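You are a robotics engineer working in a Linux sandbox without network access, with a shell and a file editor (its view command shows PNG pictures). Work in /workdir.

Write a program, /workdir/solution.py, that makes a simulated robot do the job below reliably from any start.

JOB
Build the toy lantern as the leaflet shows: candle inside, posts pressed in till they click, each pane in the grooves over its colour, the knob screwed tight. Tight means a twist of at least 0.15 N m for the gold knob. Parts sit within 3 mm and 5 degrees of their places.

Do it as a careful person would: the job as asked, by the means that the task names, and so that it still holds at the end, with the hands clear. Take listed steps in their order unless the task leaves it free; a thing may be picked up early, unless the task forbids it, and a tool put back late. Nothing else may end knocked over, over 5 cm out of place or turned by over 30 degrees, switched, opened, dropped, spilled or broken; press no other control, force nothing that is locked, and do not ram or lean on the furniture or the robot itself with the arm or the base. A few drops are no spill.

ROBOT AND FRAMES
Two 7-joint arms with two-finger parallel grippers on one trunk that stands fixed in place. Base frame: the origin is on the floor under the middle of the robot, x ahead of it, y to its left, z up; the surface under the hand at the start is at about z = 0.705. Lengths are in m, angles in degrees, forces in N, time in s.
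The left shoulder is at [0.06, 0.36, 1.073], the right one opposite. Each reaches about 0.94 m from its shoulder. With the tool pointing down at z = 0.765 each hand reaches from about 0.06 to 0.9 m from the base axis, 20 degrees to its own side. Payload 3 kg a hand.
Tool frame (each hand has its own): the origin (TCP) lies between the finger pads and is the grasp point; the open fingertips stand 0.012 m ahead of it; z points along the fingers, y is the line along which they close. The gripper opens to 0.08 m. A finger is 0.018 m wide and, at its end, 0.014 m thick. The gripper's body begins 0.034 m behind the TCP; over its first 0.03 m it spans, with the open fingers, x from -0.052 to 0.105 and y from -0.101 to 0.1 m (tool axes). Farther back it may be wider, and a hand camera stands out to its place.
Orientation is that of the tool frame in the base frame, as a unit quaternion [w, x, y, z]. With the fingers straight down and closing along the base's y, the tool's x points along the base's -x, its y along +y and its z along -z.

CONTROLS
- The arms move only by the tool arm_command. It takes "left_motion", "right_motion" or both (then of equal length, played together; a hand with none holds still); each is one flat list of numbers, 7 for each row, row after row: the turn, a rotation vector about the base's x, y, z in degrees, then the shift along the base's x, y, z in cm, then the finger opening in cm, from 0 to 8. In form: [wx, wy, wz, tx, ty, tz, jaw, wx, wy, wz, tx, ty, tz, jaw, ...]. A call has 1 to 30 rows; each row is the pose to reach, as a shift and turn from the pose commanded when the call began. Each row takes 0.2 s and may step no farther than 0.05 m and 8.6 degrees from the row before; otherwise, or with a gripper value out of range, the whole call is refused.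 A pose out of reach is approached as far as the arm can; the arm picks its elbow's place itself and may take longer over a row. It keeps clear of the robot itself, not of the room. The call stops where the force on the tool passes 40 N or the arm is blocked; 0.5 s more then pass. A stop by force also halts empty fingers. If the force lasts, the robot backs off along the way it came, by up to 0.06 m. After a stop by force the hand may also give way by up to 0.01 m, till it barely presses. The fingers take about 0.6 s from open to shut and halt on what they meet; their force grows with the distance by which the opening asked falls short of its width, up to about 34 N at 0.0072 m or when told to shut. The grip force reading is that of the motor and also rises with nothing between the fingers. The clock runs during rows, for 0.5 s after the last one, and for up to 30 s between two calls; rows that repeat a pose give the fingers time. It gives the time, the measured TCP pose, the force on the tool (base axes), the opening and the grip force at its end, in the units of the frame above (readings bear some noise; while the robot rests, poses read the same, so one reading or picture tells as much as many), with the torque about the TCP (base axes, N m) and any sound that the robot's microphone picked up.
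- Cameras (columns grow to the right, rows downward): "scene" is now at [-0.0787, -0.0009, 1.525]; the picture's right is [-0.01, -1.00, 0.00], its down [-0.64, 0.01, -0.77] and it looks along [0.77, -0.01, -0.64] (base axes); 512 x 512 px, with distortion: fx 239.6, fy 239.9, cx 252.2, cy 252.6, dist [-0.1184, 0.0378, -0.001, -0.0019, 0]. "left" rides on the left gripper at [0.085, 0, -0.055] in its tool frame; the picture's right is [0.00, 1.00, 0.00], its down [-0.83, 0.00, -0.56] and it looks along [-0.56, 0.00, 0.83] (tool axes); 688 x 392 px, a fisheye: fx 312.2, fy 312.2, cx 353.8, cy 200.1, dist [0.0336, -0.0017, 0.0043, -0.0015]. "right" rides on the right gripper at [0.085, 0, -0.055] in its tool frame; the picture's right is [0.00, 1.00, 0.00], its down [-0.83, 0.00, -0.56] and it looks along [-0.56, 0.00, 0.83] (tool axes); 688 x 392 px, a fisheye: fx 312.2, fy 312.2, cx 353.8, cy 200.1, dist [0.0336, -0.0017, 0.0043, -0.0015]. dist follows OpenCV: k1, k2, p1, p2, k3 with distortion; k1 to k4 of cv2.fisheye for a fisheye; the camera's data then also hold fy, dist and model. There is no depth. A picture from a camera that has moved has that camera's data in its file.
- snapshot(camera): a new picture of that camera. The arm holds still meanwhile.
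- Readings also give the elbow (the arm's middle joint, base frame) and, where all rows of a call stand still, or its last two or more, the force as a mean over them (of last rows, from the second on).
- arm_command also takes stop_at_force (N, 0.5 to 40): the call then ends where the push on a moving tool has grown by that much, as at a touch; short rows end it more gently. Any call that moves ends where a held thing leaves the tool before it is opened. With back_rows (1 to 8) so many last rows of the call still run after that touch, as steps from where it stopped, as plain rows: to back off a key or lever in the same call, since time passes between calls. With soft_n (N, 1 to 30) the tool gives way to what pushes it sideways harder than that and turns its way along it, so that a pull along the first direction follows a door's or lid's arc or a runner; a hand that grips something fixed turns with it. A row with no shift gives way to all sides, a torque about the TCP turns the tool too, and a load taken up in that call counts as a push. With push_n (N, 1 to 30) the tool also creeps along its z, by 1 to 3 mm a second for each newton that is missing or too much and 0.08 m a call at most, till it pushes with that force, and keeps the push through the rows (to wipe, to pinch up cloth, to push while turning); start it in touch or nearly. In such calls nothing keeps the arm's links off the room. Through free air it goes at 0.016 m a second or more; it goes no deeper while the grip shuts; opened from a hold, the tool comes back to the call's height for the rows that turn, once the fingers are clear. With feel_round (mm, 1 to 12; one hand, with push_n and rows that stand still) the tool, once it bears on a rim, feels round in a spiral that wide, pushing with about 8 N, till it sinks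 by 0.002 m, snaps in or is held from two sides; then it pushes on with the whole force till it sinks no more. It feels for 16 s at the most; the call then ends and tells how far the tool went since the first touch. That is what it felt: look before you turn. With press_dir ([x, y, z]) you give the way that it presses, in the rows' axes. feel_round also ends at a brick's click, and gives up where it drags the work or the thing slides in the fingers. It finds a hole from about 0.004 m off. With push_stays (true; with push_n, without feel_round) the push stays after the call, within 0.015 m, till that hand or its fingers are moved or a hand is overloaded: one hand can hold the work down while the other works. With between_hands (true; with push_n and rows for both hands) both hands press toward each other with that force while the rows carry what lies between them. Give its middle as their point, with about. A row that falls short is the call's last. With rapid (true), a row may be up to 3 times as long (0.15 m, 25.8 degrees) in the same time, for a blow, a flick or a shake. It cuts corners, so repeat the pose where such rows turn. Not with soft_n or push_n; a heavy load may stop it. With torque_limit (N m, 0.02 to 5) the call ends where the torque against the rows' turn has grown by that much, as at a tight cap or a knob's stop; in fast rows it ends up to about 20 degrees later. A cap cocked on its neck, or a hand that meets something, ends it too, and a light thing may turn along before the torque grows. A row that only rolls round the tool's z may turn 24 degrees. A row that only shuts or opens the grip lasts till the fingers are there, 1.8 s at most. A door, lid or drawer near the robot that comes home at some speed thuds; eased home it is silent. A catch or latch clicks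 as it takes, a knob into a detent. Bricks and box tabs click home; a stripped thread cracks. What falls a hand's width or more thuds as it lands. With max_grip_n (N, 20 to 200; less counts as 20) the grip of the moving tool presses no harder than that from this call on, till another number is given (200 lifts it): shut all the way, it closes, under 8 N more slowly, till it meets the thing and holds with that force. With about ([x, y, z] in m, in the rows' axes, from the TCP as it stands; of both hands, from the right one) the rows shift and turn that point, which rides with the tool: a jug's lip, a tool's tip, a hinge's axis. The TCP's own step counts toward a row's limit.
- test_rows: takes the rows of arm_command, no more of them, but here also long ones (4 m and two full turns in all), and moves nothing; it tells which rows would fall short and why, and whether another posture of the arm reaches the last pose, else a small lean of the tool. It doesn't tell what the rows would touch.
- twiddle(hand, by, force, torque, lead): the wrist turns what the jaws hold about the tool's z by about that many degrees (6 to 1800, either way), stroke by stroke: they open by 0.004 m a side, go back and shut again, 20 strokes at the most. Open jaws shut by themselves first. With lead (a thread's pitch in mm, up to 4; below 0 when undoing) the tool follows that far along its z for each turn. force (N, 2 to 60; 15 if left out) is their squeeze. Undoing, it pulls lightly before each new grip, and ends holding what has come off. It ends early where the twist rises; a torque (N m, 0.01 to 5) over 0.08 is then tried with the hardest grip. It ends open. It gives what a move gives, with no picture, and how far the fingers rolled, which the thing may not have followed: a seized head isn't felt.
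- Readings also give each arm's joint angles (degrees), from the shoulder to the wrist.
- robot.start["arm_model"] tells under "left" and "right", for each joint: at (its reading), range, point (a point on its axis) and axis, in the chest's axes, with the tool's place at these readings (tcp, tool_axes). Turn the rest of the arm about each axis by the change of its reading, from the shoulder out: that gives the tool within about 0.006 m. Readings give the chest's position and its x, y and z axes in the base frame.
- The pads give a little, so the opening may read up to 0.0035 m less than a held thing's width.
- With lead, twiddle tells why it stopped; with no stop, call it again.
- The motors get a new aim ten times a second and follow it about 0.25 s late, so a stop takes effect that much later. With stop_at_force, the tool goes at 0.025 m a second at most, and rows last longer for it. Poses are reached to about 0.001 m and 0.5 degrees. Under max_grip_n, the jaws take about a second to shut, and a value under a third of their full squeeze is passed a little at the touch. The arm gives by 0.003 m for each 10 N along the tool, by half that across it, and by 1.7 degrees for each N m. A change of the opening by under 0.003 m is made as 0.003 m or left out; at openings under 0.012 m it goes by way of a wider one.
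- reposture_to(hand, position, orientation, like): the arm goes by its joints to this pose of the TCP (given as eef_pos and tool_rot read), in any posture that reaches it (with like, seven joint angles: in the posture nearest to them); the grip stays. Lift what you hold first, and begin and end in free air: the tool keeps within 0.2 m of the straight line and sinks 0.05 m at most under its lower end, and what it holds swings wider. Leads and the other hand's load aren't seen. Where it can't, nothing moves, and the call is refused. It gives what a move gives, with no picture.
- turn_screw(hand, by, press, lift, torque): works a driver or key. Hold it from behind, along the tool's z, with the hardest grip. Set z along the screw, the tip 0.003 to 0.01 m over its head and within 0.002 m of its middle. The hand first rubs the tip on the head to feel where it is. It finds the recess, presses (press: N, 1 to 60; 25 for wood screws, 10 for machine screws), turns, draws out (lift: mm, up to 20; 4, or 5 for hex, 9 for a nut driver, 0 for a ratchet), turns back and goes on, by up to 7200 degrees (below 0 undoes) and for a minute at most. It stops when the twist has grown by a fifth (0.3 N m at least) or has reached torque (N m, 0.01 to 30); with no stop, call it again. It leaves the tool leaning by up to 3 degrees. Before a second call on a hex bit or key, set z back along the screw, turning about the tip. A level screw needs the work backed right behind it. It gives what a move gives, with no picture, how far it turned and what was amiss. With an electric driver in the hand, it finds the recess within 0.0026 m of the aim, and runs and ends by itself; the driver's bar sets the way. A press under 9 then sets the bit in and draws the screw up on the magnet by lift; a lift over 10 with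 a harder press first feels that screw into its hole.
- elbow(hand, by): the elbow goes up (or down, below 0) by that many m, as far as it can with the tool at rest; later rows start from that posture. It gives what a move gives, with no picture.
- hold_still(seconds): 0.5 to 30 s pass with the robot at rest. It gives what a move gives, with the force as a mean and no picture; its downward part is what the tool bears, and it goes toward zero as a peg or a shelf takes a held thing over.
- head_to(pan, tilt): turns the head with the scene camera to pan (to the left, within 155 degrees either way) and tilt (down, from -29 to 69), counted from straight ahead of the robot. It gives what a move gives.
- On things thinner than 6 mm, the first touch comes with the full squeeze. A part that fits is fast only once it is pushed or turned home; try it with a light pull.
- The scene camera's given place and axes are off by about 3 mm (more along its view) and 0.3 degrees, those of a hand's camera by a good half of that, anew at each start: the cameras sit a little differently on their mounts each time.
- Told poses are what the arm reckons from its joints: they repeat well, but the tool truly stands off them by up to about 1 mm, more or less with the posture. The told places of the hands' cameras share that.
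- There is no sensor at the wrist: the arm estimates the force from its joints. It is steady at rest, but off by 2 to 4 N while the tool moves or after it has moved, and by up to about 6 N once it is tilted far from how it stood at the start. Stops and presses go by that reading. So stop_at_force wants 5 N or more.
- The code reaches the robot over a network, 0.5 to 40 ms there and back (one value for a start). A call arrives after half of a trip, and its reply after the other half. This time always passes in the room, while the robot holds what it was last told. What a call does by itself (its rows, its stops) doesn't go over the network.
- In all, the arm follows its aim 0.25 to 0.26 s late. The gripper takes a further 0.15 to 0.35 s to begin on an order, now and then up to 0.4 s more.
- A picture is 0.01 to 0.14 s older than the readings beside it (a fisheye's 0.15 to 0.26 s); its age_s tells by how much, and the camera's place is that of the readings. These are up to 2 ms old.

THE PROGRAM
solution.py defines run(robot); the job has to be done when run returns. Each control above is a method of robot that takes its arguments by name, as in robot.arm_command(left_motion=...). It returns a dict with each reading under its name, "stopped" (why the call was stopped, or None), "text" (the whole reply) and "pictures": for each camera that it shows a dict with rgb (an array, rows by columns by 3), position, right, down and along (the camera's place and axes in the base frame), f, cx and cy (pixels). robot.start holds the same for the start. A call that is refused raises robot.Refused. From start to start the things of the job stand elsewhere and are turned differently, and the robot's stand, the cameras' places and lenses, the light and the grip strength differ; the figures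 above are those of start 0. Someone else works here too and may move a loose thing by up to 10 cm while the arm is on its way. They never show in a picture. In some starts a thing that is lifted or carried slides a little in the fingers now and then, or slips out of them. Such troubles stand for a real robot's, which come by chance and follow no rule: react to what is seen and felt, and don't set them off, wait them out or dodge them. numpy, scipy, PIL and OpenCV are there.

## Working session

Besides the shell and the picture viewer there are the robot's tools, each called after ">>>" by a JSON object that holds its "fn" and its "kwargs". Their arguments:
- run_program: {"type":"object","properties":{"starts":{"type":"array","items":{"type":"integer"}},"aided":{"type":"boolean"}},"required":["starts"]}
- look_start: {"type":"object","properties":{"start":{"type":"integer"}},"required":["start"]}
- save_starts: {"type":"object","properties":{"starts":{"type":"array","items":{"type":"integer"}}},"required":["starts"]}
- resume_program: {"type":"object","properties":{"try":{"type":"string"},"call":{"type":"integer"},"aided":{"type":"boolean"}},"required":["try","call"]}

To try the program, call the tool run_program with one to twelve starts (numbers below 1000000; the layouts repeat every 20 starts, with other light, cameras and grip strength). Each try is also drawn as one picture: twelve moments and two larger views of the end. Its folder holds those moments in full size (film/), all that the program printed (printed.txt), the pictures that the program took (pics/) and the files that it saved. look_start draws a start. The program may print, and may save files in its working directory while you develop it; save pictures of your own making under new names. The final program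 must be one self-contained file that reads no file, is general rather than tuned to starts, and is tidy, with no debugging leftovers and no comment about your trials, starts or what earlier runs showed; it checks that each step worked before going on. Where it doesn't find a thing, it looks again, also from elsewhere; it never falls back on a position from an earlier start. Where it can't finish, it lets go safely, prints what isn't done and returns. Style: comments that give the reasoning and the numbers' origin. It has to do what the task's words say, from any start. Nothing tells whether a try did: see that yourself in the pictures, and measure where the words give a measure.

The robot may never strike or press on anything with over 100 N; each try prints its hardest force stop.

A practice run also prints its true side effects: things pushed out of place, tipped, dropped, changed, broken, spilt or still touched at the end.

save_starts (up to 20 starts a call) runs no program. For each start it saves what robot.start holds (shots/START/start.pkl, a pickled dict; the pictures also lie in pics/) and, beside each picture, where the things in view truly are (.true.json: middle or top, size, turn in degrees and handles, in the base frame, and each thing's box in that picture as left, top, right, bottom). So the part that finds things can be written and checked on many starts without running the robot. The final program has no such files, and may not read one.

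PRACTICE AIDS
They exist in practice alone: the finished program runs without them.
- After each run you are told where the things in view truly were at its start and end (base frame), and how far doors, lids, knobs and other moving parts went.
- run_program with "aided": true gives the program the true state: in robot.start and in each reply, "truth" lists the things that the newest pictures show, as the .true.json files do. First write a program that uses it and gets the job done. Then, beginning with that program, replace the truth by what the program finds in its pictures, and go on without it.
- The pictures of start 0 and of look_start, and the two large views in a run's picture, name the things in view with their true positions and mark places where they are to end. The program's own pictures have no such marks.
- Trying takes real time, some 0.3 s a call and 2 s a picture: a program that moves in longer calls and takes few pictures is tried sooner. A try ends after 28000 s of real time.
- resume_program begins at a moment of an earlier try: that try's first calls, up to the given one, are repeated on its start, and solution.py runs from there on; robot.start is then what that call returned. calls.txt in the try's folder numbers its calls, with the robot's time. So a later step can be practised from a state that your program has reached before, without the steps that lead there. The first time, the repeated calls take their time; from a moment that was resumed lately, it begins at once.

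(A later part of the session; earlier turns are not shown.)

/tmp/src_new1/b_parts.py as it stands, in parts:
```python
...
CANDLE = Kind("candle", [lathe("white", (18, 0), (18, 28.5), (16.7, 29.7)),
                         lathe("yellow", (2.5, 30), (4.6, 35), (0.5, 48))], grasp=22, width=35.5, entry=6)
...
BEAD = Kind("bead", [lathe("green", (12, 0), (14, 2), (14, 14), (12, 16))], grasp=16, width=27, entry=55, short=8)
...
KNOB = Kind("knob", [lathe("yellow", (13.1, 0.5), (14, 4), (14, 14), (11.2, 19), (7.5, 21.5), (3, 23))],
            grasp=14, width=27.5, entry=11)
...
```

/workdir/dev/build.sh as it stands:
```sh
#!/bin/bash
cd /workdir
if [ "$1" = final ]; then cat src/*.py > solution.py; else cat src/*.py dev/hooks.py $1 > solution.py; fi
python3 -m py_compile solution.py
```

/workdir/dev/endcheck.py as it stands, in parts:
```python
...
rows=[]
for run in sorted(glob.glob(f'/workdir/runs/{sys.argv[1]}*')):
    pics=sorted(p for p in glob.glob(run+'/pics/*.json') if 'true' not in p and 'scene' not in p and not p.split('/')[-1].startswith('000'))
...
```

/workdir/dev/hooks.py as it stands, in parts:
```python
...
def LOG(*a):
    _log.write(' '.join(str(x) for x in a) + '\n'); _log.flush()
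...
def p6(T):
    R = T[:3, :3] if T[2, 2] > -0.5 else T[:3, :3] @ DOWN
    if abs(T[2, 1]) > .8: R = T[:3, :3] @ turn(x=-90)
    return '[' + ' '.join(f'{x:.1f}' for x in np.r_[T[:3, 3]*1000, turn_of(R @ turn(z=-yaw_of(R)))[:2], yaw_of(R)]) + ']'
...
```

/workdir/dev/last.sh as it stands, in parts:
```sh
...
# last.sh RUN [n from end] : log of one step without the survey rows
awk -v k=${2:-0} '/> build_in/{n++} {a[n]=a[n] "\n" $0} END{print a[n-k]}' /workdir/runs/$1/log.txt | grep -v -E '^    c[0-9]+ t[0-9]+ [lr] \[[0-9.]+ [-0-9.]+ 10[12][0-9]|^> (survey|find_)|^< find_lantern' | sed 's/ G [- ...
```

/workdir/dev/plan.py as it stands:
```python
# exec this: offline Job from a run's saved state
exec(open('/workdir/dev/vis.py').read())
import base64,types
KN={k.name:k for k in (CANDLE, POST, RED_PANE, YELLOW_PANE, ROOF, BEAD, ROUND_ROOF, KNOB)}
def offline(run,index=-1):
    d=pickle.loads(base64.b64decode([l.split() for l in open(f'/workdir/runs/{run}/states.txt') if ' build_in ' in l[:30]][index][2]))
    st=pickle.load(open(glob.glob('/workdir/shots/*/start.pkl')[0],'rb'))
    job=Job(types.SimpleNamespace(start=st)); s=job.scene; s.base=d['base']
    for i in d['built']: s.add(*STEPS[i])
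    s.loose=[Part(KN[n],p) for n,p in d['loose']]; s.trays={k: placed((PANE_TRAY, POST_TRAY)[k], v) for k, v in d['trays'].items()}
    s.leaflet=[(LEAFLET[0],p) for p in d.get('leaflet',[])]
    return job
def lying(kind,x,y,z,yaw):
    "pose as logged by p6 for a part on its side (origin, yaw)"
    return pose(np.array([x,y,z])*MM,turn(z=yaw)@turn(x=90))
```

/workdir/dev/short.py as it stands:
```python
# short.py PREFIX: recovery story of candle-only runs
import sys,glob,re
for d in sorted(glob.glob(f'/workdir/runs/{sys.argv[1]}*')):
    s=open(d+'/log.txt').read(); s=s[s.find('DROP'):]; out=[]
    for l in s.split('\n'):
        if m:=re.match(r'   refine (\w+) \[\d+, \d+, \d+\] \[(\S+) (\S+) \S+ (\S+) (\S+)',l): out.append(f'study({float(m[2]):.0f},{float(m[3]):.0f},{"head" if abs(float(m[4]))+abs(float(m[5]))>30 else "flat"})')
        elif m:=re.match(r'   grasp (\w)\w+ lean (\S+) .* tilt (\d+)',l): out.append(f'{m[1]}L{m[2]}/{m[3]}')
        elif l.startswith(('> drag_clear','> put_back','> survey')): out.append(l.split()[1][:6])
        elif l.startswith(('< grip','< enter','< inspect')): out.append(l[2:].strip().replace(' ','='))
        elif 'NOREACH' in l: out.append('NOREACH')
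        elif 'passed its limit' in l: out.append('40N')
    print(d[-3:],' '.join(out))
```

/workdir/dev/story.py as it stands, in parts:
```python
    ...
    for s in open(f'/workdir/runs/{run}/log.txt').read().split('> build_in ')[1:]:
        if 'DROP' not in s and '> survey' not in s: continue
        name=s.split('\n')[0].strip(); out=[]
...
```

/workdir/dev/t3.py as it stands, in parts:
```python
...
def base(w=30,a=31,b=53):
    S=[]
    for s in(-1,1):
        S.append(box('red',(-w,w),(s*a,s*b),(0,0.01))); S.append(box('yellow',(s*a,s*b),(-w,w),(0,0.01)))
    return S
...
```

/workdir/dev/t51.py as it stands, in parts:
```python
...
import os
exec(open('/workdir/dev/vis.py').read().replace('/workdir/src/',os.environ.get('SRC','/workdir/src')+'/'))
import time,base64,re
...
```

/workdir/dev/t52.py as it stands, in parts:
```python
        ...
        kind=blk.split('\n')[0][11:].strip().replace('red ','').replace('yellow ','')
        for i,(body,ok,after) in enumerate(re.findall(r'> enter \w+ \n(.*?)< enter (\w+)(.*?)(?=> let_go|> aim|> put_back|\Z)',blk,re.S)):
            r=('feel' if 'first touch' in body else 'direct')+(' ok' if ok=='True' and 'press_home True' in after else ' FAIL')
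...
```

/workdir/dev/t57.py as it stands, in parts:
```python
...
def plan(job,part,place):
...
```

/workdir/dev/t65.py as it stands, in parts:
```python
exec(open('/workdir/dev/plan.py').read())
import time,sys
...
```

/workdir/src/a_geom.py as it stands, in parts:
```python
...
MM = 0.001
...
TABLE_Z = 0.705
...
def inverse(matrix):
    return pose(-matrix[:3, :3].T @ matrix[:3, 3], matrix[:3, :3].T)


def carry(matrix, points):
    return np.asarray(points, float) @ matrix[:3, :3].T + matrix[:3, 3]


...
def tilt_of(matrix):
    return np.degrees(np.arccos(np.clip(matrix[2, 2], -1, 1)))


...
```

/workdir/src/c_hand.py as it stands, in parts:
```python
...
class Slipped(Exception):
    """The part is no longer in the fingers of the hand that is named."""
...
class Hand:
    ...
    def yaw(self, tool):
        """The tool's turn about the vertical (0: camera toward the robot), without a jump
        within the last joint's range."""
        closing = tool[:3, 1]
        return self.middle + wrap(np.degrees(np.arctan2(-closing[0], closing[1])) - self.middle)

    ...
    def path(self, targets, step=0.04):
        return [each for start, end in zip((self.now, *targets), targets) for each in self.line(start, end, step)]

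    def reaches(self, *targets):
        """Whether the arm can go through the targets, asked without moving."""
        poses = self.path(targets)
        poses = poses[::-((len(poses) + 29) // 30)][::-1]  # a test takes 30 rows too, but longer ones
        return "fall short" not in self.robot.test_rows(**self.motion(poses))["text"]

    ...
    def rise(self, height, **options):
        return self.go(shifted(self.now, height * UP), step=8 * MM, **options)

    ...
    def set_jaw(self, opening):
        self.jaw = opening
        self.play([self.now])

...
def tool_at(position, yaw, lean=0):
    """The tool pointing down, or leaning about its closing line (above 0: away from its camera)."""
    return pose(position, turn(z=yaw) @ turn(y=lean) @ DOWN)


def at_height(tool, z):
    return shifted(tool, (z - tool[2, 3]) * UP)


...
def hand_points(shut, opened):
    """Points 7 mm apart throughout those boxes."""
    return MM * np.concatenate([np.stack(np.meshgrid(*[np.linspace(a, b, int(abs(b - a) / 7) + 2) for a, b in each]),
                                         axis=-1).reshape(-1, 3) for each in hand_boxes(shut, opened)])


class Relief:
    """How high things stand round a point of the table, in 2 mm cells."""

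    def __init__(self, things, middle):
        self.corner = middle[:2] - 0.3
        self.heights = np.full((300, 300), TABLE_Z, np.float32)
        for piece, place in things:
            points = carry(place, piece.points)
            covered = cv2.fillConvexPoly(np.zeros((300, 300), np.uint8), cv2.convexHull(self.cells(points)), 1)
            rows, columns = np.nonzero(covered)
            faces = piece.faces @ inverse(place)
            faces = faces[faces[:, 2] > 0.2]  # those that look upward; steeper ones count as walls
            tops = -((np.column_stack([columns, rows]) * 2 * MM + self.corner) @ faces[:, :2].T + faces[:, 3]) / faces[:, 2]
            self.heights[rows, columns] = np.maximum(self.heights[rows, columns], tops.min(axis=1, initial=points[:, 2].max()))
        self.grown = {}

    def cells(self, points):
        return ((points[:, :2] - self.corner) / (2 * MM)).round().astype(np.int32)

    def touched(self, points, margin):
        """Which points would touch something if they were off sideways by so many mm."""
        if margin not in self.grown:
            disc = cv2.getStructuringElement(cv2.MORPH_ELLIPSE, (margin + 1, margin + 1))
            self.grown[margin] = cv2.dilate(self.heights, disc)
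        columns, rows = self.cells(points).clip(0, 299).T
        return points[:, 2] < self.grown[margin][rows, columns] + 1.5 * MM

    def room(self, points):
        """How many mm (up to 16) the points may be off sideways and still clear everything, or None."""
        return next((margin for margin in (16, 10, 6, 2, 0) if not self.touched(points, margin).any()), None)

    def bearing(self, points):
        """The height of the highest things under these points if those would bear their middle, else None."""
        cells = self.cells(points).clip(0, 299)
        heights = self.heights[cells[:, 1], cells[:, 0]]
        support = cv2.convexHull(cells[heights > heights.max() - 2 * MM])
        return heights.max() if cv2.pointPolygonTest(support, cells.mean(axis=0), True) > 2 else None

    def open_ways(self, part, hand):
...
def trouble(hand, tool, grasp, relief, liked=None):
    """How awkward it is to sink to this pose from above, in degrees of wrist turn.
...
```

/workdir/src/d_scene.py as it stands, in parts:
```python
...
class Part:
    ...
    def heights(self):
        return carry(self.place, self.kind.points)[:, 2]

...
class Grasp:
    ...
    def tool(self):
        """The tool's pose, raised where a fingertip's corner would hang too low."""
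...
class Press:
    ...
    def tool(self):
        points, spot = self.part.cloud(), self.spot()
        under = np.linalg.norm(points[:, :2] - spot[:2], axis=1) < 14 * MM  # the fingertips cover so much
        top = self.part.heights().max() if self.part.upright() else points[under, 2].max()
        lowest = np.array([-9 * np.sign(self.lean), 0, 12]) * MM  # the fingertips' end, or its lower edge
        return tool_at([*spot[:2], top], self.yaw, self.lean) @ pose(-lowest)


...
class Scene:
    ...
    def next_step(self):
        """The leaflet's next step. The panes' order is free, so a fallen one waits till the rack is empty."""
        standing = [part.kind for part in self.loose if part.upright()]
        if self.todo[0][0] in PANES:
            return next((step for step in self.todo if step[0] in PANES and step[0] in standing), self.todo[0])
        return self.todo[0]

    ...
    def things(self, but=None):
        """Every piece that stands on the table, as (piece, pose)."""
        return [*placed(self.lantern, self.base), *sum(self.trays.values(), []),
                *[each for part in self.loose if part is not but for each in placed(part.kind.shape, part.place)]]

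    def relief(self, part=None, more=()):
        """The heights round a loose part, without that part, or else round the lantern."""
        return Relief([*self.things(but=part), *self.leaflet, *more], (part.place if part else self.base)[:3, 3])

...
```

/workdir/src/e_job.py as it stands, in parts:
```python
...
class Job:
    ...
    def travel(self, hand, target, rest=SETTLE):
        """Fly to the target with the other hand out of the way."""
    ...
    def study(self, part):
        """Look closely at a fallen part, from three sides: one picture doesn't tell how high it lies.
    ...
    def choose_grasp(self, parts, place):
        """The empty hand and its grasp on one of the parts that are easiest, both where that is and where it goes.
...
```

>>> {"fn": "run_program", "kwargs": {"starts": [616,619,620,623,624,626,628], "aided": true}}

```text
start 616: the program ran to its end; ended at 187 s after 112 calls; force stops 2, the hardest at 66 N; side effects: none; picture: runs/068_start616/film.png
truly, at the start (base frame, m): lantern base middle [0.489, 0.038, 0.72], turned 100.0 degrees; toy candle middle [0.427, 0.42, 0.734], turned -61.0 degrees; red picture pane middle [0.532, -0.16, 0.759], turned -90.0 degrees; yellow picture pane middle [0.472, -0.16, 0.759], turned -90.0 degrees; yellow picture pane middle [0.352, -0.16, 0.759], turned -90.0 degrees; red picture pane middle [0.412, -0.16, 0.759], turned -90.0 degrees; square lantern roof middle [0.384, -0.302, 0.758], turned -90.0 degrees; green lantern bead middle [0.328, 0.441, 0.718], turned 60.0 degrees; round lantern roof middle [0.503, -0.317, 0.724], turned 88.0 degrees; lantern post middle [0.505, 0.43, 0.774], turned -90.0 degrees; lantern post middle [0.505, 0.37, 0.774], turned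 -90.0 degrees; lantern post middle [0.505, 0.31, 0.774], turned -90.0 degrees; lantern post middle [0.505, 0.25, 0.774], turned -90.0 degrees; gold knob middle [0.339, 0.072, 0.716], turned -163.0 degrees; blue stacking ring middle [0.635, -0.12, 0.714], turned -90.0 degrees; red cube block middle [0.68, -0.19, 0.721], turned -90.0 degrees
truly, at the end (base frame, m): lantern base middle [0.489, 0.038, 0.72], turned 100.0 degrees; toy candle middle [0.41, 0.362, 0.734], turned -64.0 degrees; red picture pane middle [0.532, -0.16, 0.759], turned -90.0 degrees; yellow picture pane middle [0.472, -0.16, 0.759], turned -90.0 degrees; yellow picture pane middle [0.352, -0.16, 0.759], turned -90.0 degrees; red picture pane middle [0.412, -0.16, 0.759], turned -90.0 degrees; square lantern roof middle [0.384, -0.302, 0.758], turned -90.0 degrees; green lantern bead middle [0.328, 0.441, 0.718], turned 60.0 degrees; round lantern roof middle [0.503, -0.317, 0.724], turned 88.0 degrees; lantern post middle [0.505, 0.43, 0.774], turned -90.0 degrees; lantern post middle [0.505, 0.37, 0.774], turned -90.0 degrees; lantern post middle [0.505, 0.31, 0.774], turned -90.0 degrees; lantern post middle [0.505, 0.25, 0.774], turned -90.0 degrees; gold knob middle [0.339, 0.072, 0.716], turned -163.0 degrees; tray of lantern posts middle [0.445, 0.34, 0.715], turned -90.0 degrees; glockenspiel mallet middle [0.562, -0.52, 0.713], turned -90.0 degrees
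truly, parts that move: shape sorter lid turns from 0 (shut) to 115 (open) degrees: -0 at the start, -0 to -0 on the way, -0 at the end; left birch drawer slides from 0 (shut) to 304 (open) mm: 0 at the start, 0 to 0 on the way, 0 at the end; top grey drawer slides from 0 (shut) to 296 (open) mm: 0 at the start, 0 to 0 on the way, 0 at the end
Looking for the candle again.
Not finished: the left arm can't get to where it is needed. Not built in: candle, post, post, post, post, red pane, red pane, yellow pane, yellow pane, square roof, bead, round roof, knob.
The candle is set down again.

start 619: the program ran to its end; ended at 400 s after 234 calls; force stops 0; side effects: none; picture: runs/068_start619/film.png
truly, at the start (base frame, m): lantern base middle [0.716, -0.075, 0.72], turned 7.0 degrees; toy candle middle [0.588, -0.059, 0.729], turned 53.0 degrees; red picture pane middle [0.733, -0.251, 0.759], turned -91.0 degrees; yellow picture pane middle [0.673, -0.25, 0.759], turned -91.0 degrees; yellow picture pane middle [0.553, -0.248, 0.759], turned -91.0 degrees; red picture pane middle [0.613, -0.249, 0.759], turned -91.0 degrees; square lantern roof middle [0.584, -0.39, 0.758], turned -91.0 degrees; green lantern bead middle [0.625, 0.319, 0.718], turned -31.0 degrees; round lantern roof middle [0.72, -0.385, 0.724], turned -91.0 degrees; lantern post middle [0.705, 0.33, 0.774], turned -90.0 degrees; lantern post middle [0.705, 0.27, 0.774], turned -90.0 degrees; lantern post middle [0.705, 0.21, 0.774], turned -90.0 degrees; lantern post middle [0.705, 0.15, 0.774], turned -90.0 degrees; gold knob middle [0.528, 0.176, 0.721], turned 91.0 degrees; tray of lantern posts middle [0.645, 0.24, 0.715], turned -90.0 degrees; tray of lantern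 panes middle [0.641, -0.329, 0.716], turned -91.0 degrees
truly, at the end (base frame, m): lantern base middle [0.716, -0.072, 0.72], turned 3.0 degrees; toy candle middle [0.716, -0.072, 0.753], turned 61.0 degrees; red picture pane middle [0.733, -0.251, 0.759], turned -91.0 degrees; yellow picture pane middle [0.673, -0.25, 0.759], turned -91.0 degrees; yellow picture pane middle [0.553, -0.248, 0.759], turned -91.0 degrees; red picture pane middle [0.613, -0.249, 0.759], turned -91.0 degrees; square lantern roof middle [0.584, -0.39, 0.758], turned -91.0 degrees; green lantern bead middle [0.625, 0.319, 0.718], turned -31.0 degrees; round lantern roof middle [0.72, -0.385, 0.724], turned -91.0 degrees; lantern post middle [0.705, 0.33, 0.774], turned -90.0 degrees; lantern post middle [0.705, 0.27, 0.774], turned -90.0 degrees; lantern post middle [0.705, 0.21, 0.774], turned -90.0 degrees; lantern post middle [0.705, 0.15, 0.774], turned -90.0 degrees; gold knob middle [0.528, 0.176, 0.721], turned 91.0 degrees; tray of lantern panes middle [0.641, -0.329, 0.716], turned -91.0 degrees; tray of lantern posts middle [0.645, 0.24, 0.715], turned -90.0 degrees
truly, parts that move: left birch drawer slides from 0 (shut) to 304 (open) mm: 0 at the start, 0 to 0 on the way, 0 at the end
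The candle slipped out of the fingers.
The candle is not seen in its place: looking for it.
The candle is set down again.
Looking for the candle again.
The candle is set down again.
Looking for the candle again.
The lantern is built and its knob is tight.

start 620: the program ran to its end; ended at 292 s after 176 calls; force stops 0; side effects: none; picture: runs/068_start620/film.png
truly, at the start (base frame, m): lantern base middle [0.659, 0.052, 0.72], turned 100.0 degrees; toy candle middle [0.543, 0.009, 0.729], turned -113.0 degrees; red picture pane middle [0.682, -0.16, 0.759], turned -90.0 degrees; yellow picture pane middle [0.622, -0.16, 0.759], turned -90.0 degrees; yellow picture pane middle [0.502, -0.16, 0.759], turned -90.0 degrees; red picture pane middle [0.562, -0.16, 0.759], turned -90.0 degrees; square lantern roof middle [0.534, -0.302, 0.758], turned -90.0 degrees; green lantern bead middle [0.579, 0.422, 0.718], turned 60.0 degrees; round lantern roof middle [0.655, -0.268, 0.724], turned 95.0 degrees; lantern post middle [0.65, 0.389, 0.774], turned -94.0 degrees; lantern post middle [0.646, 0.329, 0.774], turned -94.0 degrees; lantern post middle [0.642, 0.27, 0.774], turned -94.0 degrees; lantern post middle [0.638, 0.21, 0.774], turned -94.0 degrees; gold knob middle [0.508, 0.363, 0.721], turned 74.0 degrees; tray of lantern posts middle [0.584, 0.304, 0.715], turned -94.0 degrees; tray of lantern panes middle [0.59, -0.24, 0.716], turned -90.0 degrees
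truly, at the end (base frame, m): lantern base middle [0.659, 0.052, 0.72], turned 100.0 degrees; toy candle middle [0.66, 0.051, 0.753], turned -79.0 degrees; red picture pane middle [0.682, -0.16, 0.759], turned -90.0 degrees; yellow picture pane middle [0.622, -0.16, 0.759], turned -90.0 degrees; yellow picture pane middle [0.502, -0.16, 0.759], turned -90.0 degrees; red picture pane middle [0.562, -0.16, 0.759], turned -90.0 degrees; square lantern roof middle [0.534, -0.302, 0.758], turned -90.0 degrees; green lantern bead middle [0.579, 0.422, 0.718], turned 60.0 degrees; round lantern roof middle [0.655, -0.268, 0.724], turned 95.0 degrees; lantern post middle [0.65, 0.389, 0.774], turned -94.0 degrees; lantern post middle [0.646, 0.329, 0.774], turned -94.0 degrees; lantern post middle [0.642, 0.27, 0.774], turned -94.0 degrees; lantern post middle [0.638, 0.21, 0.774], turned -94.0 degrees; gold knob middle [0.508, 0.363, 0.721], turned 74.0 degrees; tray of lantern posts middle [0.584, 0.304, 0.715], turned -94.0 degrees; tray of lantern panes middle [0.59, -0.24, 0.716], turned -90.0 degrees
truly, parts that move: left birch drawer slides from 0 (shut) to 304 (open) mm: 0 at the start, 0 to 0 on the way, 0 at the end
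The candle slipped out of the fingers.
The candle is not seen in its place: looking for it.
The candle is set down again.
Looking for the candle again.
The lantern is built and its knob is tight.

start 623: the program ran to its end; ended at 215 s after 131 calls; force stops 0; side effects: none; picture: runs/068_start623/film.png
truly, at the start (base frame, m): lantern base middle [0.503, 0.067, 0.72], turned -175.0 degrees; toy candle middle [0.49, 0.554, 0.729], turned 132.0 degrees; red picture pane middle [0.532, -0.16, 0.759], turned -90.0 degrees; yellow picture pane middle [0.472, -0.16, 0.759], turned -90.0 degrees; yellow picture pane middle [0.352, -0.16, 0.759], turned -90.0 degrees; red picture pane middle [0.412, -0.16, 0.759], turned -90.0 degrees; square lantern roof middle [0.384, -0.302, 0.758], turned -90.0 degrees; green lantern bead middle [0.319, 0.538, 0.713], turned 21.0 degrees; round lantern roof middle [0.52, -0.295, 0.724], turned -90.0 degrees; lantern post middle [0.505, 0.43, 0.774], turned -90.0 degrees; lantern post middle [0.505, 0.37, 0.774], turned -90.0 degrees; lantern post middle [0.505, 0.31, 0.774], turned -90.0 degrees; lantern post middle [0.505, 0.25, 0.774], turned -90.0 degrees; gold knob middle [0.286, 0.226, 0.716], turned 52.0 degrees; shape sorter lid middle [0.813, -0.265, 0.794], turned to -0.0 degrees (shut 0.0, open 115.0); blue cylinder block middle [0.658, -0.243, 0.724], turned -73.0 degrees
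truly, at the end (base frame, m): lantern base middle [0.503, 0.067, 0.72], turned -175.0 degrees; toy candle middle [0.503, 0.067, 0.753], turned -66.0 degrees; red picture pane middle [0.532, -0.16, 0.759], turned -90.0 degrees; yellow picture pane middle [0.472, -0.16, 0.759], turned -90.0 degrees; yellow picture pane middle [0.352, -0.16, 0.759], turned -90.0 degrees; red picture pane middle [0.412, -0.16, 0.759], turned -90.0 degrees; square lantern roof middle [0.384, -0.302, 0.758], turned -90.0 degrees; green lantern bead middle [0.319, 0.538, 0.713], turned 21.0 degrees; round lantern roof middle [0.52, -0.295, 0.724], turned -90.0 degrees; lantern post middle [0.505, 0.43, 0.774], turned -90.0 degrees; lantern post middle [0.505, 0.37, 0.774], turned -90.0 degrees; lantern post middle [0.505, 0.31, 0.774], turned -90.0 degrees; lantern post middle [0.505, 0.25, 0.774], turned -90.0 degrees; gold knob middle [0.286, 0.226, 0.716], turned 52.0 degrees; tray of lantern posts middle [0.445, 0.34, 0.715], turned -90.0 degrees; glockenspiel mallet middle [0.562, -0.52, 0.713], turned -90.0 degrees
truly, parts that move: shape sorter lid turns from 0 (shut) to 115 (open) degrees: -0 at the start, -0 to -0 on the way, -0 at the end; left birch drawer slides from 0 (shut) to 304 (open) mm: 0 at the start, 0 to 0 on the way, 0 at the end; top grey drawer slides from 0 (shut) to 296 (open) mm: 0 at the start, 0 to 0 on the way, 0 at the end
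The candle slipped out of the fingers.
The candle is not seen in its place: looking for it.
The lantern is built and its knob is tight.

start 624: the program ran to its end; ended at 212 s after 135 calls; force stops 0; side effects: none; picture: runs/068_start624/film.png
truly, at the start (base frame, m): lantern base middle [0.661, -0.03, 0.72], turned 102.0 degrees; toy candle middle [0.582, 0.346, 0.734], turned -83.0 degrees; red picture pane middle [0.682, -0.26, 0.759], turned -90.0 degrees; yellow picture pane middle [0.622, -0.26, 0.759], turned -90.0 degrees; yellow picture pane middle [0.502, -0.26, 0.759], turned -90.0 degrees; red picture pane middle [0.562, -0.26, 0.759], turned -90.0 degrees; square lantern roof middle [0.534, -0.402, 0.758], turned -90.0 degrees; green lantern bead middle [0.507, 0.451, 0.713], turned 124.0 degrees; round lantern roof middle [0.676, -0.373, 0.724], turned -42.0 degrees; lantern post middle [0.665, 0.315, 0.774], turned -88.0 degrees; lantern post middle [0.667, 0.255, 0.774], turned -88.0 degrees; lantern post middle [0.669, 0.195, 0.774], turned -88.0 degrees; lantern post middle [0.671, 0.135, 0.774], turned -88.0 degrees; gold knob middle [0.462, 0.0, 0.716], turned 81.0 degrees; tray of lantern panes middle [0.59, -0.34, 0.716], turned -90.0 degrees; tray of lantern posts middle [0.608, 0.223, 0.715], turned -88.0 degrees
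truly, at the end (base frame, m): lantern base middle [0.662, -0.03, 0.72], turned 102.0 degrees; toy candle middle [0.662, -0.03, 0.753], turned -117.0 degrees; red picture pane middle [0.682, -0.26, 0.759], turned -90.0 degrees; yellow picture pane middle [0.622, -0.26, 0.759], turned -90.0 degrees; yellow picture pane middle [0.502, -0.26, 0.759], turned -90.0 degrees; red picture pane middle [0.562, -0.26, 0.759], turned -90.0 degrees; square lantern roof middle [0.534, -0.402, 0.758], turned -90.0 degrees; green lantern bead middle [0.507, 0.451, 0.713], turned 124.0 degrees; round lantern roof middle [0.676, -0.373, 0.724], turned -42.0 degrees; lantern post middle [0.665, 0.315, 0.774], turned -88.0 degrees; lantern post middle [0.667, 0.255, 0.774], turned -88.0 degrees; lantern post middle [0.669, 0.195, 0.774], turned -88.0 degrees; lantern post middle [0.671, 0.135, 0.774], turned -88.0 degrees; gold knob middle [0.462, 0.0, 0.716], turned 81.0 degrees; tray of lantern panes middle [0.59, -0.34, 0.716], turned -90.0 degrees; tray of lantern posts middle [0.608, 0.223, 0.715], turned -88.0 degrees
truly, parts that move: top grey drawer slides from 0 (shut) to 296 (open) mm: 0 at the start, 0 to 0 on the way, 0 at the end; left birch drawer slides from 0 (shut) to 304 (open) mm: 0 at the start, 0 to 0 on the way, 0 at the end
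The candle slipped out of the fingers.
The candle is not seen in its place: looking for it.
The lantern is built and its knob is tight.

start 626: the program ran to its end; ended at 290 s after 175 calls; force stops 0; side effects: none; picture: runs/068_start626/film.png
truly, at the start (base frame, m): lantern base middle [0.638, 0.015, 0.72], turned 67.0 degrees; toy candle middle [0.482, 0.009, 0.729], turned -101.0 degrees; red picture pane middle [0.682, -0.16, 0.759], turned -90.0 degrees; yellow picture pane middle [0.622, -0.16, 0.759], turned -90.0 degrees; yellow picture pane middle [0.502, -0.16, 0.759], turned -90.0 degrees; red picture pane middle [0.562, -0.16, 0.759], turned -90.0 degrees; square lantern roof middle [0.534, -0.302, 0.758], turned -90.0 degrees; green lantern bead middle [0.475, 0.549, 0.713], turned 64.0 degrees; round lantern roof middle [0.67, -0.295, 0.724], turned -90.0 degrees; lantern post middle [0.658, 0.421, 0.774], turned -92.0 degrees; lantern post middle [0.656, 0.361, 0.774], turned -92.0 degrees; lantern post middle [0.654, 0.301, 0.774], turned -92.0 degrees; lantern post middle [0.652, 0.241, 0.774], turned -92.0 degrees; gold knob middle [0.596, 0.398, 0.721], turned -124.0 degrees; tray of lantern panes middle [0.59, -0.24, 0.716], turned -90.0 degrees; tray of lantern posts middle [0.595, 0.333, 0.715], turned -92.0 degrees
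truly, at the end (base frame, m): lantern base middle [0.638, 0.015, 0.72], turned 67.0 degrees; toy candle middle [0.638, 0.015, 0.753], turned -147.0 degrees; red picture pane middle [0.682, -0.16, 0.759], turned -90.0 degrees; yellow picture pane middle [0.622, -0.16, 0.759], turned -90.0 degrees; yellow picture pane middle [0.502, -0.16, 0.759], turned -90.0 degrees; red picture pane middle [0.562, -0.16, 0.759], turned -90.0 degrees; square lantern roof middle [0.534, -0.302, 0.758], turned -90.0 degrees; green lantern bead middle [0.475, 0.549, 0.713], turned 64.0 degrees; round lantern roof middle [0.67, -0.295, 0.724], turned -90.0 degrees; lantern post middle [0.658, 0.421, 0.774], turned -92.0 degrees; lantern post middle [0.656, 0.361, 0.774], turned -92.0 degrees; lantern post middle [0.654, 0.301, 0.774], turned -92.0 degrees; lantern post middle [0.652, 0.241, 0.774], turned -92.0 degrees; gold knob middle [0.596, 0.398, 0.721], turned -124.0 degrees; tray of lantern posts middle [0.595, 0.333, 0.715], turned -92.0 degrees; tray of lantern panes middle [0.59, -0.24, 0.716], turned -90.0 degrees
truly, parts that move: left birch drawer slides from 0 (shut) to 304 (open) mm: 0 at the start, 0 to 0 on the way, 0 at the end
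The candle slipped out of the fingers.
The candle is not seen in its place: looking for it.
The candle is set down again.
Looking for the candle again.
The lantern is built and its knob is tight.

start 628: the program ran to its end; ended at 117 s after 78 calls; force stops 2, the hardest at 40 N; side effects: none; picture: runs/068_start628/film.png
truly, at the start (base frame, m): lantern base middle [0.603, -0.046, 0.72], turned 29.0 degrees; toy candle middle [0.513, 0.317, 0.734], turned 29.0 degrees; red picture pane middle [0.632, -0.26, 0.759], turned -90.0 degrees; yellow picture pane middle [0.572, -0.26, 0.759], turned -90.0 degrees; yellow picture pane middle [0.452, -0.26, 0.759], turned -90.0 degrees; red picture pane middle [0.512, -0.26, 0.759], turned -90.0 degrees; square lantern roof middle [0.484, -0.402, 0.758], turned -90.0 degrees; green lantern bead middle [0.451, -0.047, 0.713], turned -166.0 degrees; round lantern roof middle [0.62, -0.395, 0.724], turned -90.0 degrees; lantern post middle [0.605, 0.33, 0.774], turned -90.0 degrees; lantern post middle [0.605, 0.27, 0.774], turned -90.0 degrees; lantern post middle [0.605, 0.21, 0.774], turned -90.0 degrees; lantern post middle [0.605, 0.15, 0.774], turned -90.0 degrees; gold knob middle [0.55, 0.42, 0.716], turned 53.0 degrees; tray of lantern panes middle [0.54, -0.34, 0.716], turned -90.0 degrees; lantern leaflet middle [0.819, 0.142, 0.838], turned -90.0 degrees
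truly, at the end (base frame, m): lantern base middle [0.603, -0.046, 0.72], turned 29.0 degrees; toy candle middle [0.512, 0.316, 0.734], turned 28.0 degrees; red picture pane middle [0.632, -0.26, 0.759], turned -90.0 degrees; yellow picture pane middle [0.572, -0.26, 0.759], turned -90.0 degrees; yellow picture pane middle [0.452, -0.26, 0.759], turned -90.0 degrees; red picture pane middle [0.512, -0.26, 0.759], turned -90.0 degrees; square lantern roof middle [0.484, -0.402, 0.758], turned -90.0 degrees; green lantern bead middle [0.451, -0.047, 0.713], turned -166.0 degrees; round lantern roof middle [0.62, -0.395, 0.724], turned -90.0 degrees; lantern post middle [0.605, 0.33, 0.774], turned -90.0 degrees; lantern post middle [0.605, 0.27, 0.774], turned -89.0 degrees; lantern post middle [0.605, 0.21, 0.774], turned -90.0 degrees; lantern post middle [0.605, 0.15, 0.774], turned -90.0 degrees; gold knob middle [0.55, 0.42, 0.716], turned 53.0 degrees; tray of lantern panes middle [0.54, -0.34, 0.716], turned -90.0 degrees; tray of lantern posts middle [0.545, 0.24, 0.715], turned -90.0 degrees
truly, parts that move: top grey drawer slides from 0 (shut) to 296 (open) mm: 0 at the start, 0 to 0 on the way, 0 at the end
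Not finished: the left arm can't get to where it is needed. Not built in: candle, post, post, post, post, red pane, red pane, yellow pane, yellow pane, square roof, bead, round roof, knob.
The candle is set down again.
```

```bash
cd /workdir; python3 dev/short.py 068; for s in 616 628; do echo == $s; sed -n '/> lift/,$p' runs/068_start$s/log.txt | cut -c1-250 | head -7; done; ls runs/068_start628/film
```

```text
616 
619 survey study(603,-67,head) lL120/13 grip=True put_ba survey study(577,4,flat) lL90/0 grip=True put_ba survey rL0/0 grip=True enter=True inspect=0.5
620 survey study(570,5,flat) lL90/30 grip=True put_ba survey lL0/0 grip=True enter=True inspect=0.8
623 survey study(412,544,flat) lL60/30 grip=True enter=True inspect=0.9
624 survey study(607,299,flat) lL-45/45 grip=True enter=True inspect=0.3
626 survey study(490,22,flat) lL90/0 grip=True put_ba survey lL0/0 grip=True enter=True inspect=0.9
628 
== 616
> lift left 
    c92 t154 l [410.4 361.8 756.3 -0.1 0.2 -19.9] F 0.8 -1.0 -1.3 Tz 0.21 w 35.0   T[0, 0, -2] tilt 0 G 29.0 E 135 J -12 19 4 160 -32 2 4
    c95 t158 l [420.0 355.8 897.5 -17.2 28.9 30.6] F -0.3 -1.3 0.3 Tz 0.35 w 35.0   T[0, 0, -2] tilt 34 G 29.0 E 138 J -41 4 35 142 13 66 17
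    c96 t161 l [427.6 348.8 826.3 -54.1 21.7 68.1] F -0.2 -0.6 2.3 Tz 0.14 w 35.0 row 12 (left hand): the force on the tool passed its limit at 40 N (the readings are from after the stop)  T[0, 0, -1] tilt 59 G 29.0 E 133 J -47 25 28 138 34 66 24
    c98 t165 l [459.7 420.5 1020.0 0.1 14.9 -0.1] F 0.4 -0.7 0.6 Tz 0.28 w 35.0   T[-1, 0, -2] tilt 15 G 28.9 E 140 J -42 -15 33 138 6 70 -14
    c100 t167 l [434.3 366.5 923.9 -39.1 29.3 53.3] F -0.8 -0.6 0.2 Tz 0.26 w 35.0   T[0, 0, -2] tilt 49 G 29.2 E 138 J -45 9 31 135 25 79 26
    c101 t169 l [432.0 351.0 823.5 -53.3 20.6 63.7] F -0.4 -0.6 5.3 Tz 0.39 w 35.0 row 7 (left hand): the force on the tool passed its limit at 66 N (the readings are from after the stop)  T[0, -1, -1] tilt 57 G 28.8 E 133 J -48 25 29 138 35 64 22
== 628
> lift left 
    c58 t86 l [513.7 317.2 757.3 -0.1 0.1 -24.5] F 0.2 -0.3 -0.6 Tz -0.2 w 35.3   T[1, 0, -1] tilt 0 G 22.5 E 132 J -6 26 8 143 -17 13 -6
    c61 t89 l [514.2 289.1 897.4 -14.1 30.5 25.3] F -0.5 0.4 1.5 Tz 0.07 w 35.3   T[1, 0, 0] tilt 34 G 22.8 E 135 J -13 17 16 122 11 71 23
    c62 t92 l [523.3 270.2 820.4 -49.9 25.2 54.1] F -1.5 -2.0 5.4 Tz -0.07 w 35.3 row 12 (left hand): the force on the tool passed its limit at 40 N (the readings are from after the stop)  T[1, 0, 0] tilt 56 G 22.8 E 130 J -21 31 17 123 42 67 23
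    c64 t96 l [459.5 419.8 1018.5 0.3 15.5 0.4] F 0.4 -0.2 0.1 Tz -0.09 w 35.3   T[0, -1, -2] tilt 15 G 23.5 E 140 J -21 -12 13 138 0 70 -8
    c66 t98 l [502.5 301.9 924.0 -36.5 32.1 49.2] F 0.1 -1.7 0.9 Tz -0.07 w 35.3   T[0, 0, -1] tilt 48 G 23.0 E 135 J -20 17 15 123 28 80 30
    c67 t100 l [516.9 268.5 827.5 -51.6 27.1 60.7] F -0.4 -0.4 1.0 Tz -0.01 w 35.3 row 7 (left hand): the force on the tool passed its limit at 40 N (the readings are from after the stop)  T[0, 0, -1] tilt 58 G 22.7 E 130 J -22 32 17 122 41 70 28
00_0s.png
01_6s.png
02_19s.png
03_26s.png
04_39s.png
05_45s.png
06_76s.png
07_83s.png
08_96s.png
09_103s.png
10_116s.png
11_117s.png
```

```bash
cd /workdir && python3 - <<'EOF'
p='src/c_hand.py'; s=open(p).read()
def rep(old,new,n=1):
    global s
    assert s.count(old)==n, old
    s=s.replace(old,new)
rep('''    """How high things stand round a point of the table, in 2 mm cells."""

    def __init__(self, things, middle):
        self.corner = middle[:2] - 0.3
        self.heights = np.full((300, 300), TABLE_Z, np.float32)
        for piece, place in things:
            points = carry(place, piece.points)
            covered = cv2.fillConvexPoly(np.zeros((300, 300), np.uint8), cv2.convexHull(self.cells(points)), 1)
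            rows, columns = np.nonzero(covered)
''','''    """How high things stand on the table, in 2 mm cells, as far as the hands reach."""

    def __init__(self, things):
        self.corner = np.array([0.1, -0.9])
        self.heights = np.full((900, 500), TABLE_Z, np.float32)
        for piece, place in things:
            points = carry(place, piece.points)
            outline = cv2.convexHull(self.cells(points))
            left, top, width, height = cv2.boundingRect(outline)
            rows, columns = np.nonzero(cv2.fillConvexPoly(np.zeros((height, width), np.uint8), outline - (left, top), 1))
            rows, columns = rows + top, columns + left
''')
rep('''        return ((points[:, :2] - self.corner) / (2 * MM)).round().astype(np.int32)
''','''        return ((points[:, :2] - self.corner) / (2 * MM)).round().clip(0, np.array(self.heights.shape[::-1]) - 1).astype(np.int32)
''')
rep("self.cells(points).clip(0, 299).T","self.cells(points).T")
rep("self.cells(points).clip(0, 299)\n","self.cells(points)\n")
open(p,'w').write(s)
EOF
sed -n "/    def things/,/    def on_table/p" src/d_scene.py; grep -n "^def outline\|TABLE_CELLS =" src/*.py
```

```text
    def things(self, but=None):
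        """Every piece that stands on the table, as (piece, pose)."""
        return [*placed(self.lantern, self.base), *sum(self.trays.values(), []),
                *[each for part in self.loose if part is not but for each in placed(part.kind.shape, part.place)]]

    def relief(self, part=None, more=()):
        """The heights round a loose part, without that part, or else round the lantern."""
        return Relief([*self.things(but=part), *self.leaflet, *more], (part.place if part else self.base)[:3, 3])

    def on_table(self, point, known):
src/a_geom.py:242:def outline(view, piece, place, spacing=3.0):
src/a_geom.py:341:TABLE_CELLS = np.arange(0.20, 0.86, GRID), np.arange(-0.66, 0.70, GRID)
```

```bash
cd /workdir && python3 - <<'EOF'
p='src/c_hand.py'; s=open(p).read()
def rep(old,new,n=1):
    global s
    assert s.count(old)==n, old
    s=s.replace(old,new)
rep('''    """How high things stand on the table, in 2 mm cells, as far as the hands reach."""

    def __init__(self, things):
        self.corner = np.array([0.1, -0.9])
        self.heights = np.full((900, 500), TABLE_Z, np.float32)
''','''    """How high things stand on the table, in 2 mm cells."""

    corner, last = np.array([0.1, -0.9]), np.array([500, 900])  # to x = 1.1 and y = 0.9, as far as a hand can get

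    def __init__(self, things):
        self.heights = np.full(self.last[::-1] + 1, TABLE_Z, np.float32)
''')
rep('''            outline = cv2.convexHull(self.cells(points))
            left, top, width, height = cv2.boundingRect(outline)
            rows, columns = np.nonzero(cv2.fillConvexPoly(np.zeros((height, width), np.uint8), outline - (left, top), 1))
            rows, columns = rows + top, columns + left
''','''            cells = self.cells(points)
            first = cells.min(axis=0)
            covered = cv2.fillConvexPoly(np.zeros(np.ptp(cells, axis=0)[::-1] + 1, np.uint8), cv2.convexHull(cells - first), 1)
            rows, columns = (np.argwhere(covered) + first[::-1]).T
''')
rep(".clip(0, np.array(self.heights.shape[::-1]) - 1)",".clip(0, self.last)")
open(p,'w').write(s)
p='src/d_scene.py'; s=open(p).read()
rep('''        """The heights round a loose part, without that part, or else round the lantern."""
        return Relief([*self.things(but=part), *self.leaflet, *more], (part.place if part else self.base)[:3, 3])
''','''        """The heights of everything but this loose part, and of more pieces."""
        return Relief([*self.things(but=part), *self.leaflet, *more])
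''')
open(p,'w').write(s)
EOF
grep -n "Relief(" src/*.py; sed -n "/^class Relief/,/    def touched/p" src/c_hand.py
cat > dev/t66.py <<'EOF'
import os,sys
exec(open('/workdir/dev/plan.py').read().replace("open('/workdir/dev/vis.py').read()","open('/workdir/dev/vis.py').read().replace('/workdir/src/',os.environ.get('SRC','/workdir/src')+'/')"))
import time
t0=time.time()
for d in sorted(glob.glob('/workdir/runs/05[78]_*')):
    run=os.path.basename(d); n=sum(' build_in ' in l[:30] for l in open(d+'/states.txt')); out=[]
    for i in range(n):
        job=offline(run,i); kind,place=job.scene.next_step(); parts=[p for p in job.scene.loose if p.kind is kind]
        h,g=job.choose_grasp(parts,place)
        out.append(f'{h.name[0]}{h.yaw(g.tool()):.0f}/{g.lean}/{job.scene.relief(g.part).room(carry(g.tool(),hand_points(g.width,g.opening)))}' if g else 'NONE')
    print(run[-3:],*out,flush=True)
print(round(time.time()-t0),'s')
EOF
(SRC=/workdir/old/src_062 python3 dev/t66.py > /tmp/a.txt 2>&1 &); python3 dev/t66.py > /tmp/b.txt 2>&1; sleep 3; python3 - <<'EOF'
A,B=open('/tmp/a.txt').read().split('\n'),open('/tmp/b.txt').read().split('\n')
n=0
for a,b in zip(A,B):
    a,b=a.split(),b.split(); n+=len(a)-1
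    d=[(i,x,y) for i,(x,y) in enumerate(zip(a,b)) if x!=y]
    if d: print(a[0],d)
print(n)
EOF
```

```text
src/d_scene.py:300:        return Relief([*self.things(but=part), *self.leaflet, *more])
class Relief:
    """How high things stand on the table, in 2 mm cells."""

    corner, last = np.array([0.1, -0.9]), np.array([500, 900])  # to x = 1.1 and y = 0.9, as far as a hand can get

    def __init__(self, things):
        self.heights = np.full(self.last[::-1] + 1, TABLE_Z, np.float32)
        for piece, place in things:
            points = carry(place, piece.points)
            cells = self.cells(points)
            first = cells.min(axis=0)
            covered = cv2.fillConvexPoly(np.zeros(np.ptp(cells, axis=0)[::-1] + 1, np.uint8), cv2.convexHull(cells - first), 1)
            rows, columns = (np.argwhere(covered) + first[::-1]).T
            faces = piece.faces @ inverse(place)
            faces = faces[faces[:, 2] > 0.2]  # those that look upward; steeper ones count as walls
            tops = -((np.column_stack([columns, rows]) * 2 * MM + self.corner) @ faces[:, :2].T + faces[:, 3]) / faces[:, 2]
            self.heights[rows, columns] = np.maximum(self.heights[rows, columns], tops.min(axis=1, initial=points[:, 2].max()))
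        self.grown = {}

    def cells(self, points):
        return ((points[:, :2] - self.corner) / (2 * MM)).round().clip(0, self.last).astype(np.int32)

    def touched(self, points, margin):
561 [(1, 'r45/0/16', 'r40/0/16'), (3, 'r91/-15/16', 'r1/-15/6')]
565 [(7, 'r90/0/16', 'r90/0/10')]
567 [(11, 'l0/0/10', 'l-5/0/10'), (13, 'l-30/0/16', 'l-35/0/16')]
568 [(13, 'l-90/0/16', 'l-85/0/16')]
571 [(7, 'r90/0/16', 'r90/0/10')]
572 [(3, 'l-94/-15/16', 'l-94/0/16')]
573 [(1, 'l-15/0/16', 'l-10/0/16')]
574 [(13, 'l-50/0/16', 'l-45/0/16')]
577 [(7, 'r87/0/16', 'r87/0/10')]
578 [(11, 'r15/-15/16', 'r15/0/6')]
51 [(0, '51', '55')]
254
```

```bash
cd /workdir
cat > dev/e15.py <<'EOF'

# whole job; candle, bead and knob are each tipped out on their side once, near where they stood
import random
_aim2, _done = Job.aim, []
def _aim_drop(job, hand, place):
    kind = hand.holds.kind
    if kind in (CANDLE, BEAD, KNOB) and kind not in _done:
        _done.append(kind)
        rng = random.Random(int(abs(job.scene.base[0, 3]) * 1e7))
        relief, start = job.scene.relief(), hand.now
        for n in range(3000):
            r = .05 + n * 1e-4
            spot = start[:3, 3] + [rng.uniform(-r, r), rng.uniform(-r, r), 0]
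            tool = tool_at([*spot[:2], 0.75 if kind is CANDLE else 0.737], rng.uniform(-180, 180), 58 if kind is not BEAD else 66)
            tray = job.scene.trays[1]; inside = np.abs(carry(inverse(tray[0][1]), spot)[:2] - np.concatenate([p.points for p, _ in tray]).mean(axis=0)[:2]).max() < .11
            if trouble(hand, tool, hand.holds, relief) < 1200 and inside and relief.room(carry(tool @ hand.grip, kind.points)) == 16 \
                    and hand.reaches(at_height(hand.now, 1.0), at_height(tool, 1.0), tool):
                job.travel(hand, tool)
                LOG('DROP', kind.name, p6(tool))
                hand.holds = None; hand.set_jaw(0.06); hand.rise(0.06)
                raise Slipped(hand)
    return _aim2(job, hand, place)
Job.aim = _aim_drop
_cg = Job.choose_grasp
def _cg2(job, *a):
    h, g = _cg(job, *a)
    if g: LOG('   grasp', h.name, 'lean', g.lean, 'h', g.height, 'tool', p6(g.tool()), 'tilt', round(180 - tilt_of(g.tool())))
    return h, g
Job.choose_grasp = _cg2
EOF
cat > dev/short.py <<'EOF'
# short.py PREFIX: recovery story of each forced tip
import sys,glob,re
for d in sorted(glob.glob(f'/workdir/runs/{sys.argv[1]}*')):
  for s in open(d+'/log.txt').read().split('DROP')[1:]:
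    s=s.split('> build_in')[0]; out=[s.split()[0]]
    for l in s.split('\n'):
        if m:=re.match(r'   refine (\w+) \[\d+, \d+, \d+\] \[(\S+) (\S+) \S+ (\S+) (\S+)',l): out.append(f'study({float(m[2]):.0f},{float(m[3]):.0f},{"head" if abs(float(m[4]))+abs(float(m[5]))>20 else "flat"})')
        elif m:=re.match(r'   grasp (\w)\w+ lean (\S+) .* tilt (\d+)',l): out.append(f'{m[1]}L{m[2]}/{m[3]}')
        elif l.startswith(('> drag_clear','> put_back','> survey')): out.append(l.split()[1][:6])
        elif l.startswith(('< grip','< enter','< inspect','< screw')): out.append(l[2:].strip().replace(' ','='))
        elif 'NOREACH' in l: out.append('NOREACH')
        elif 'passed its limit' in l: out.append('40N')
    print(d[-3:],' '.join(out)[:600])
EOF
dev/build.sh dev/e15.py
```

```text
(no output)
```

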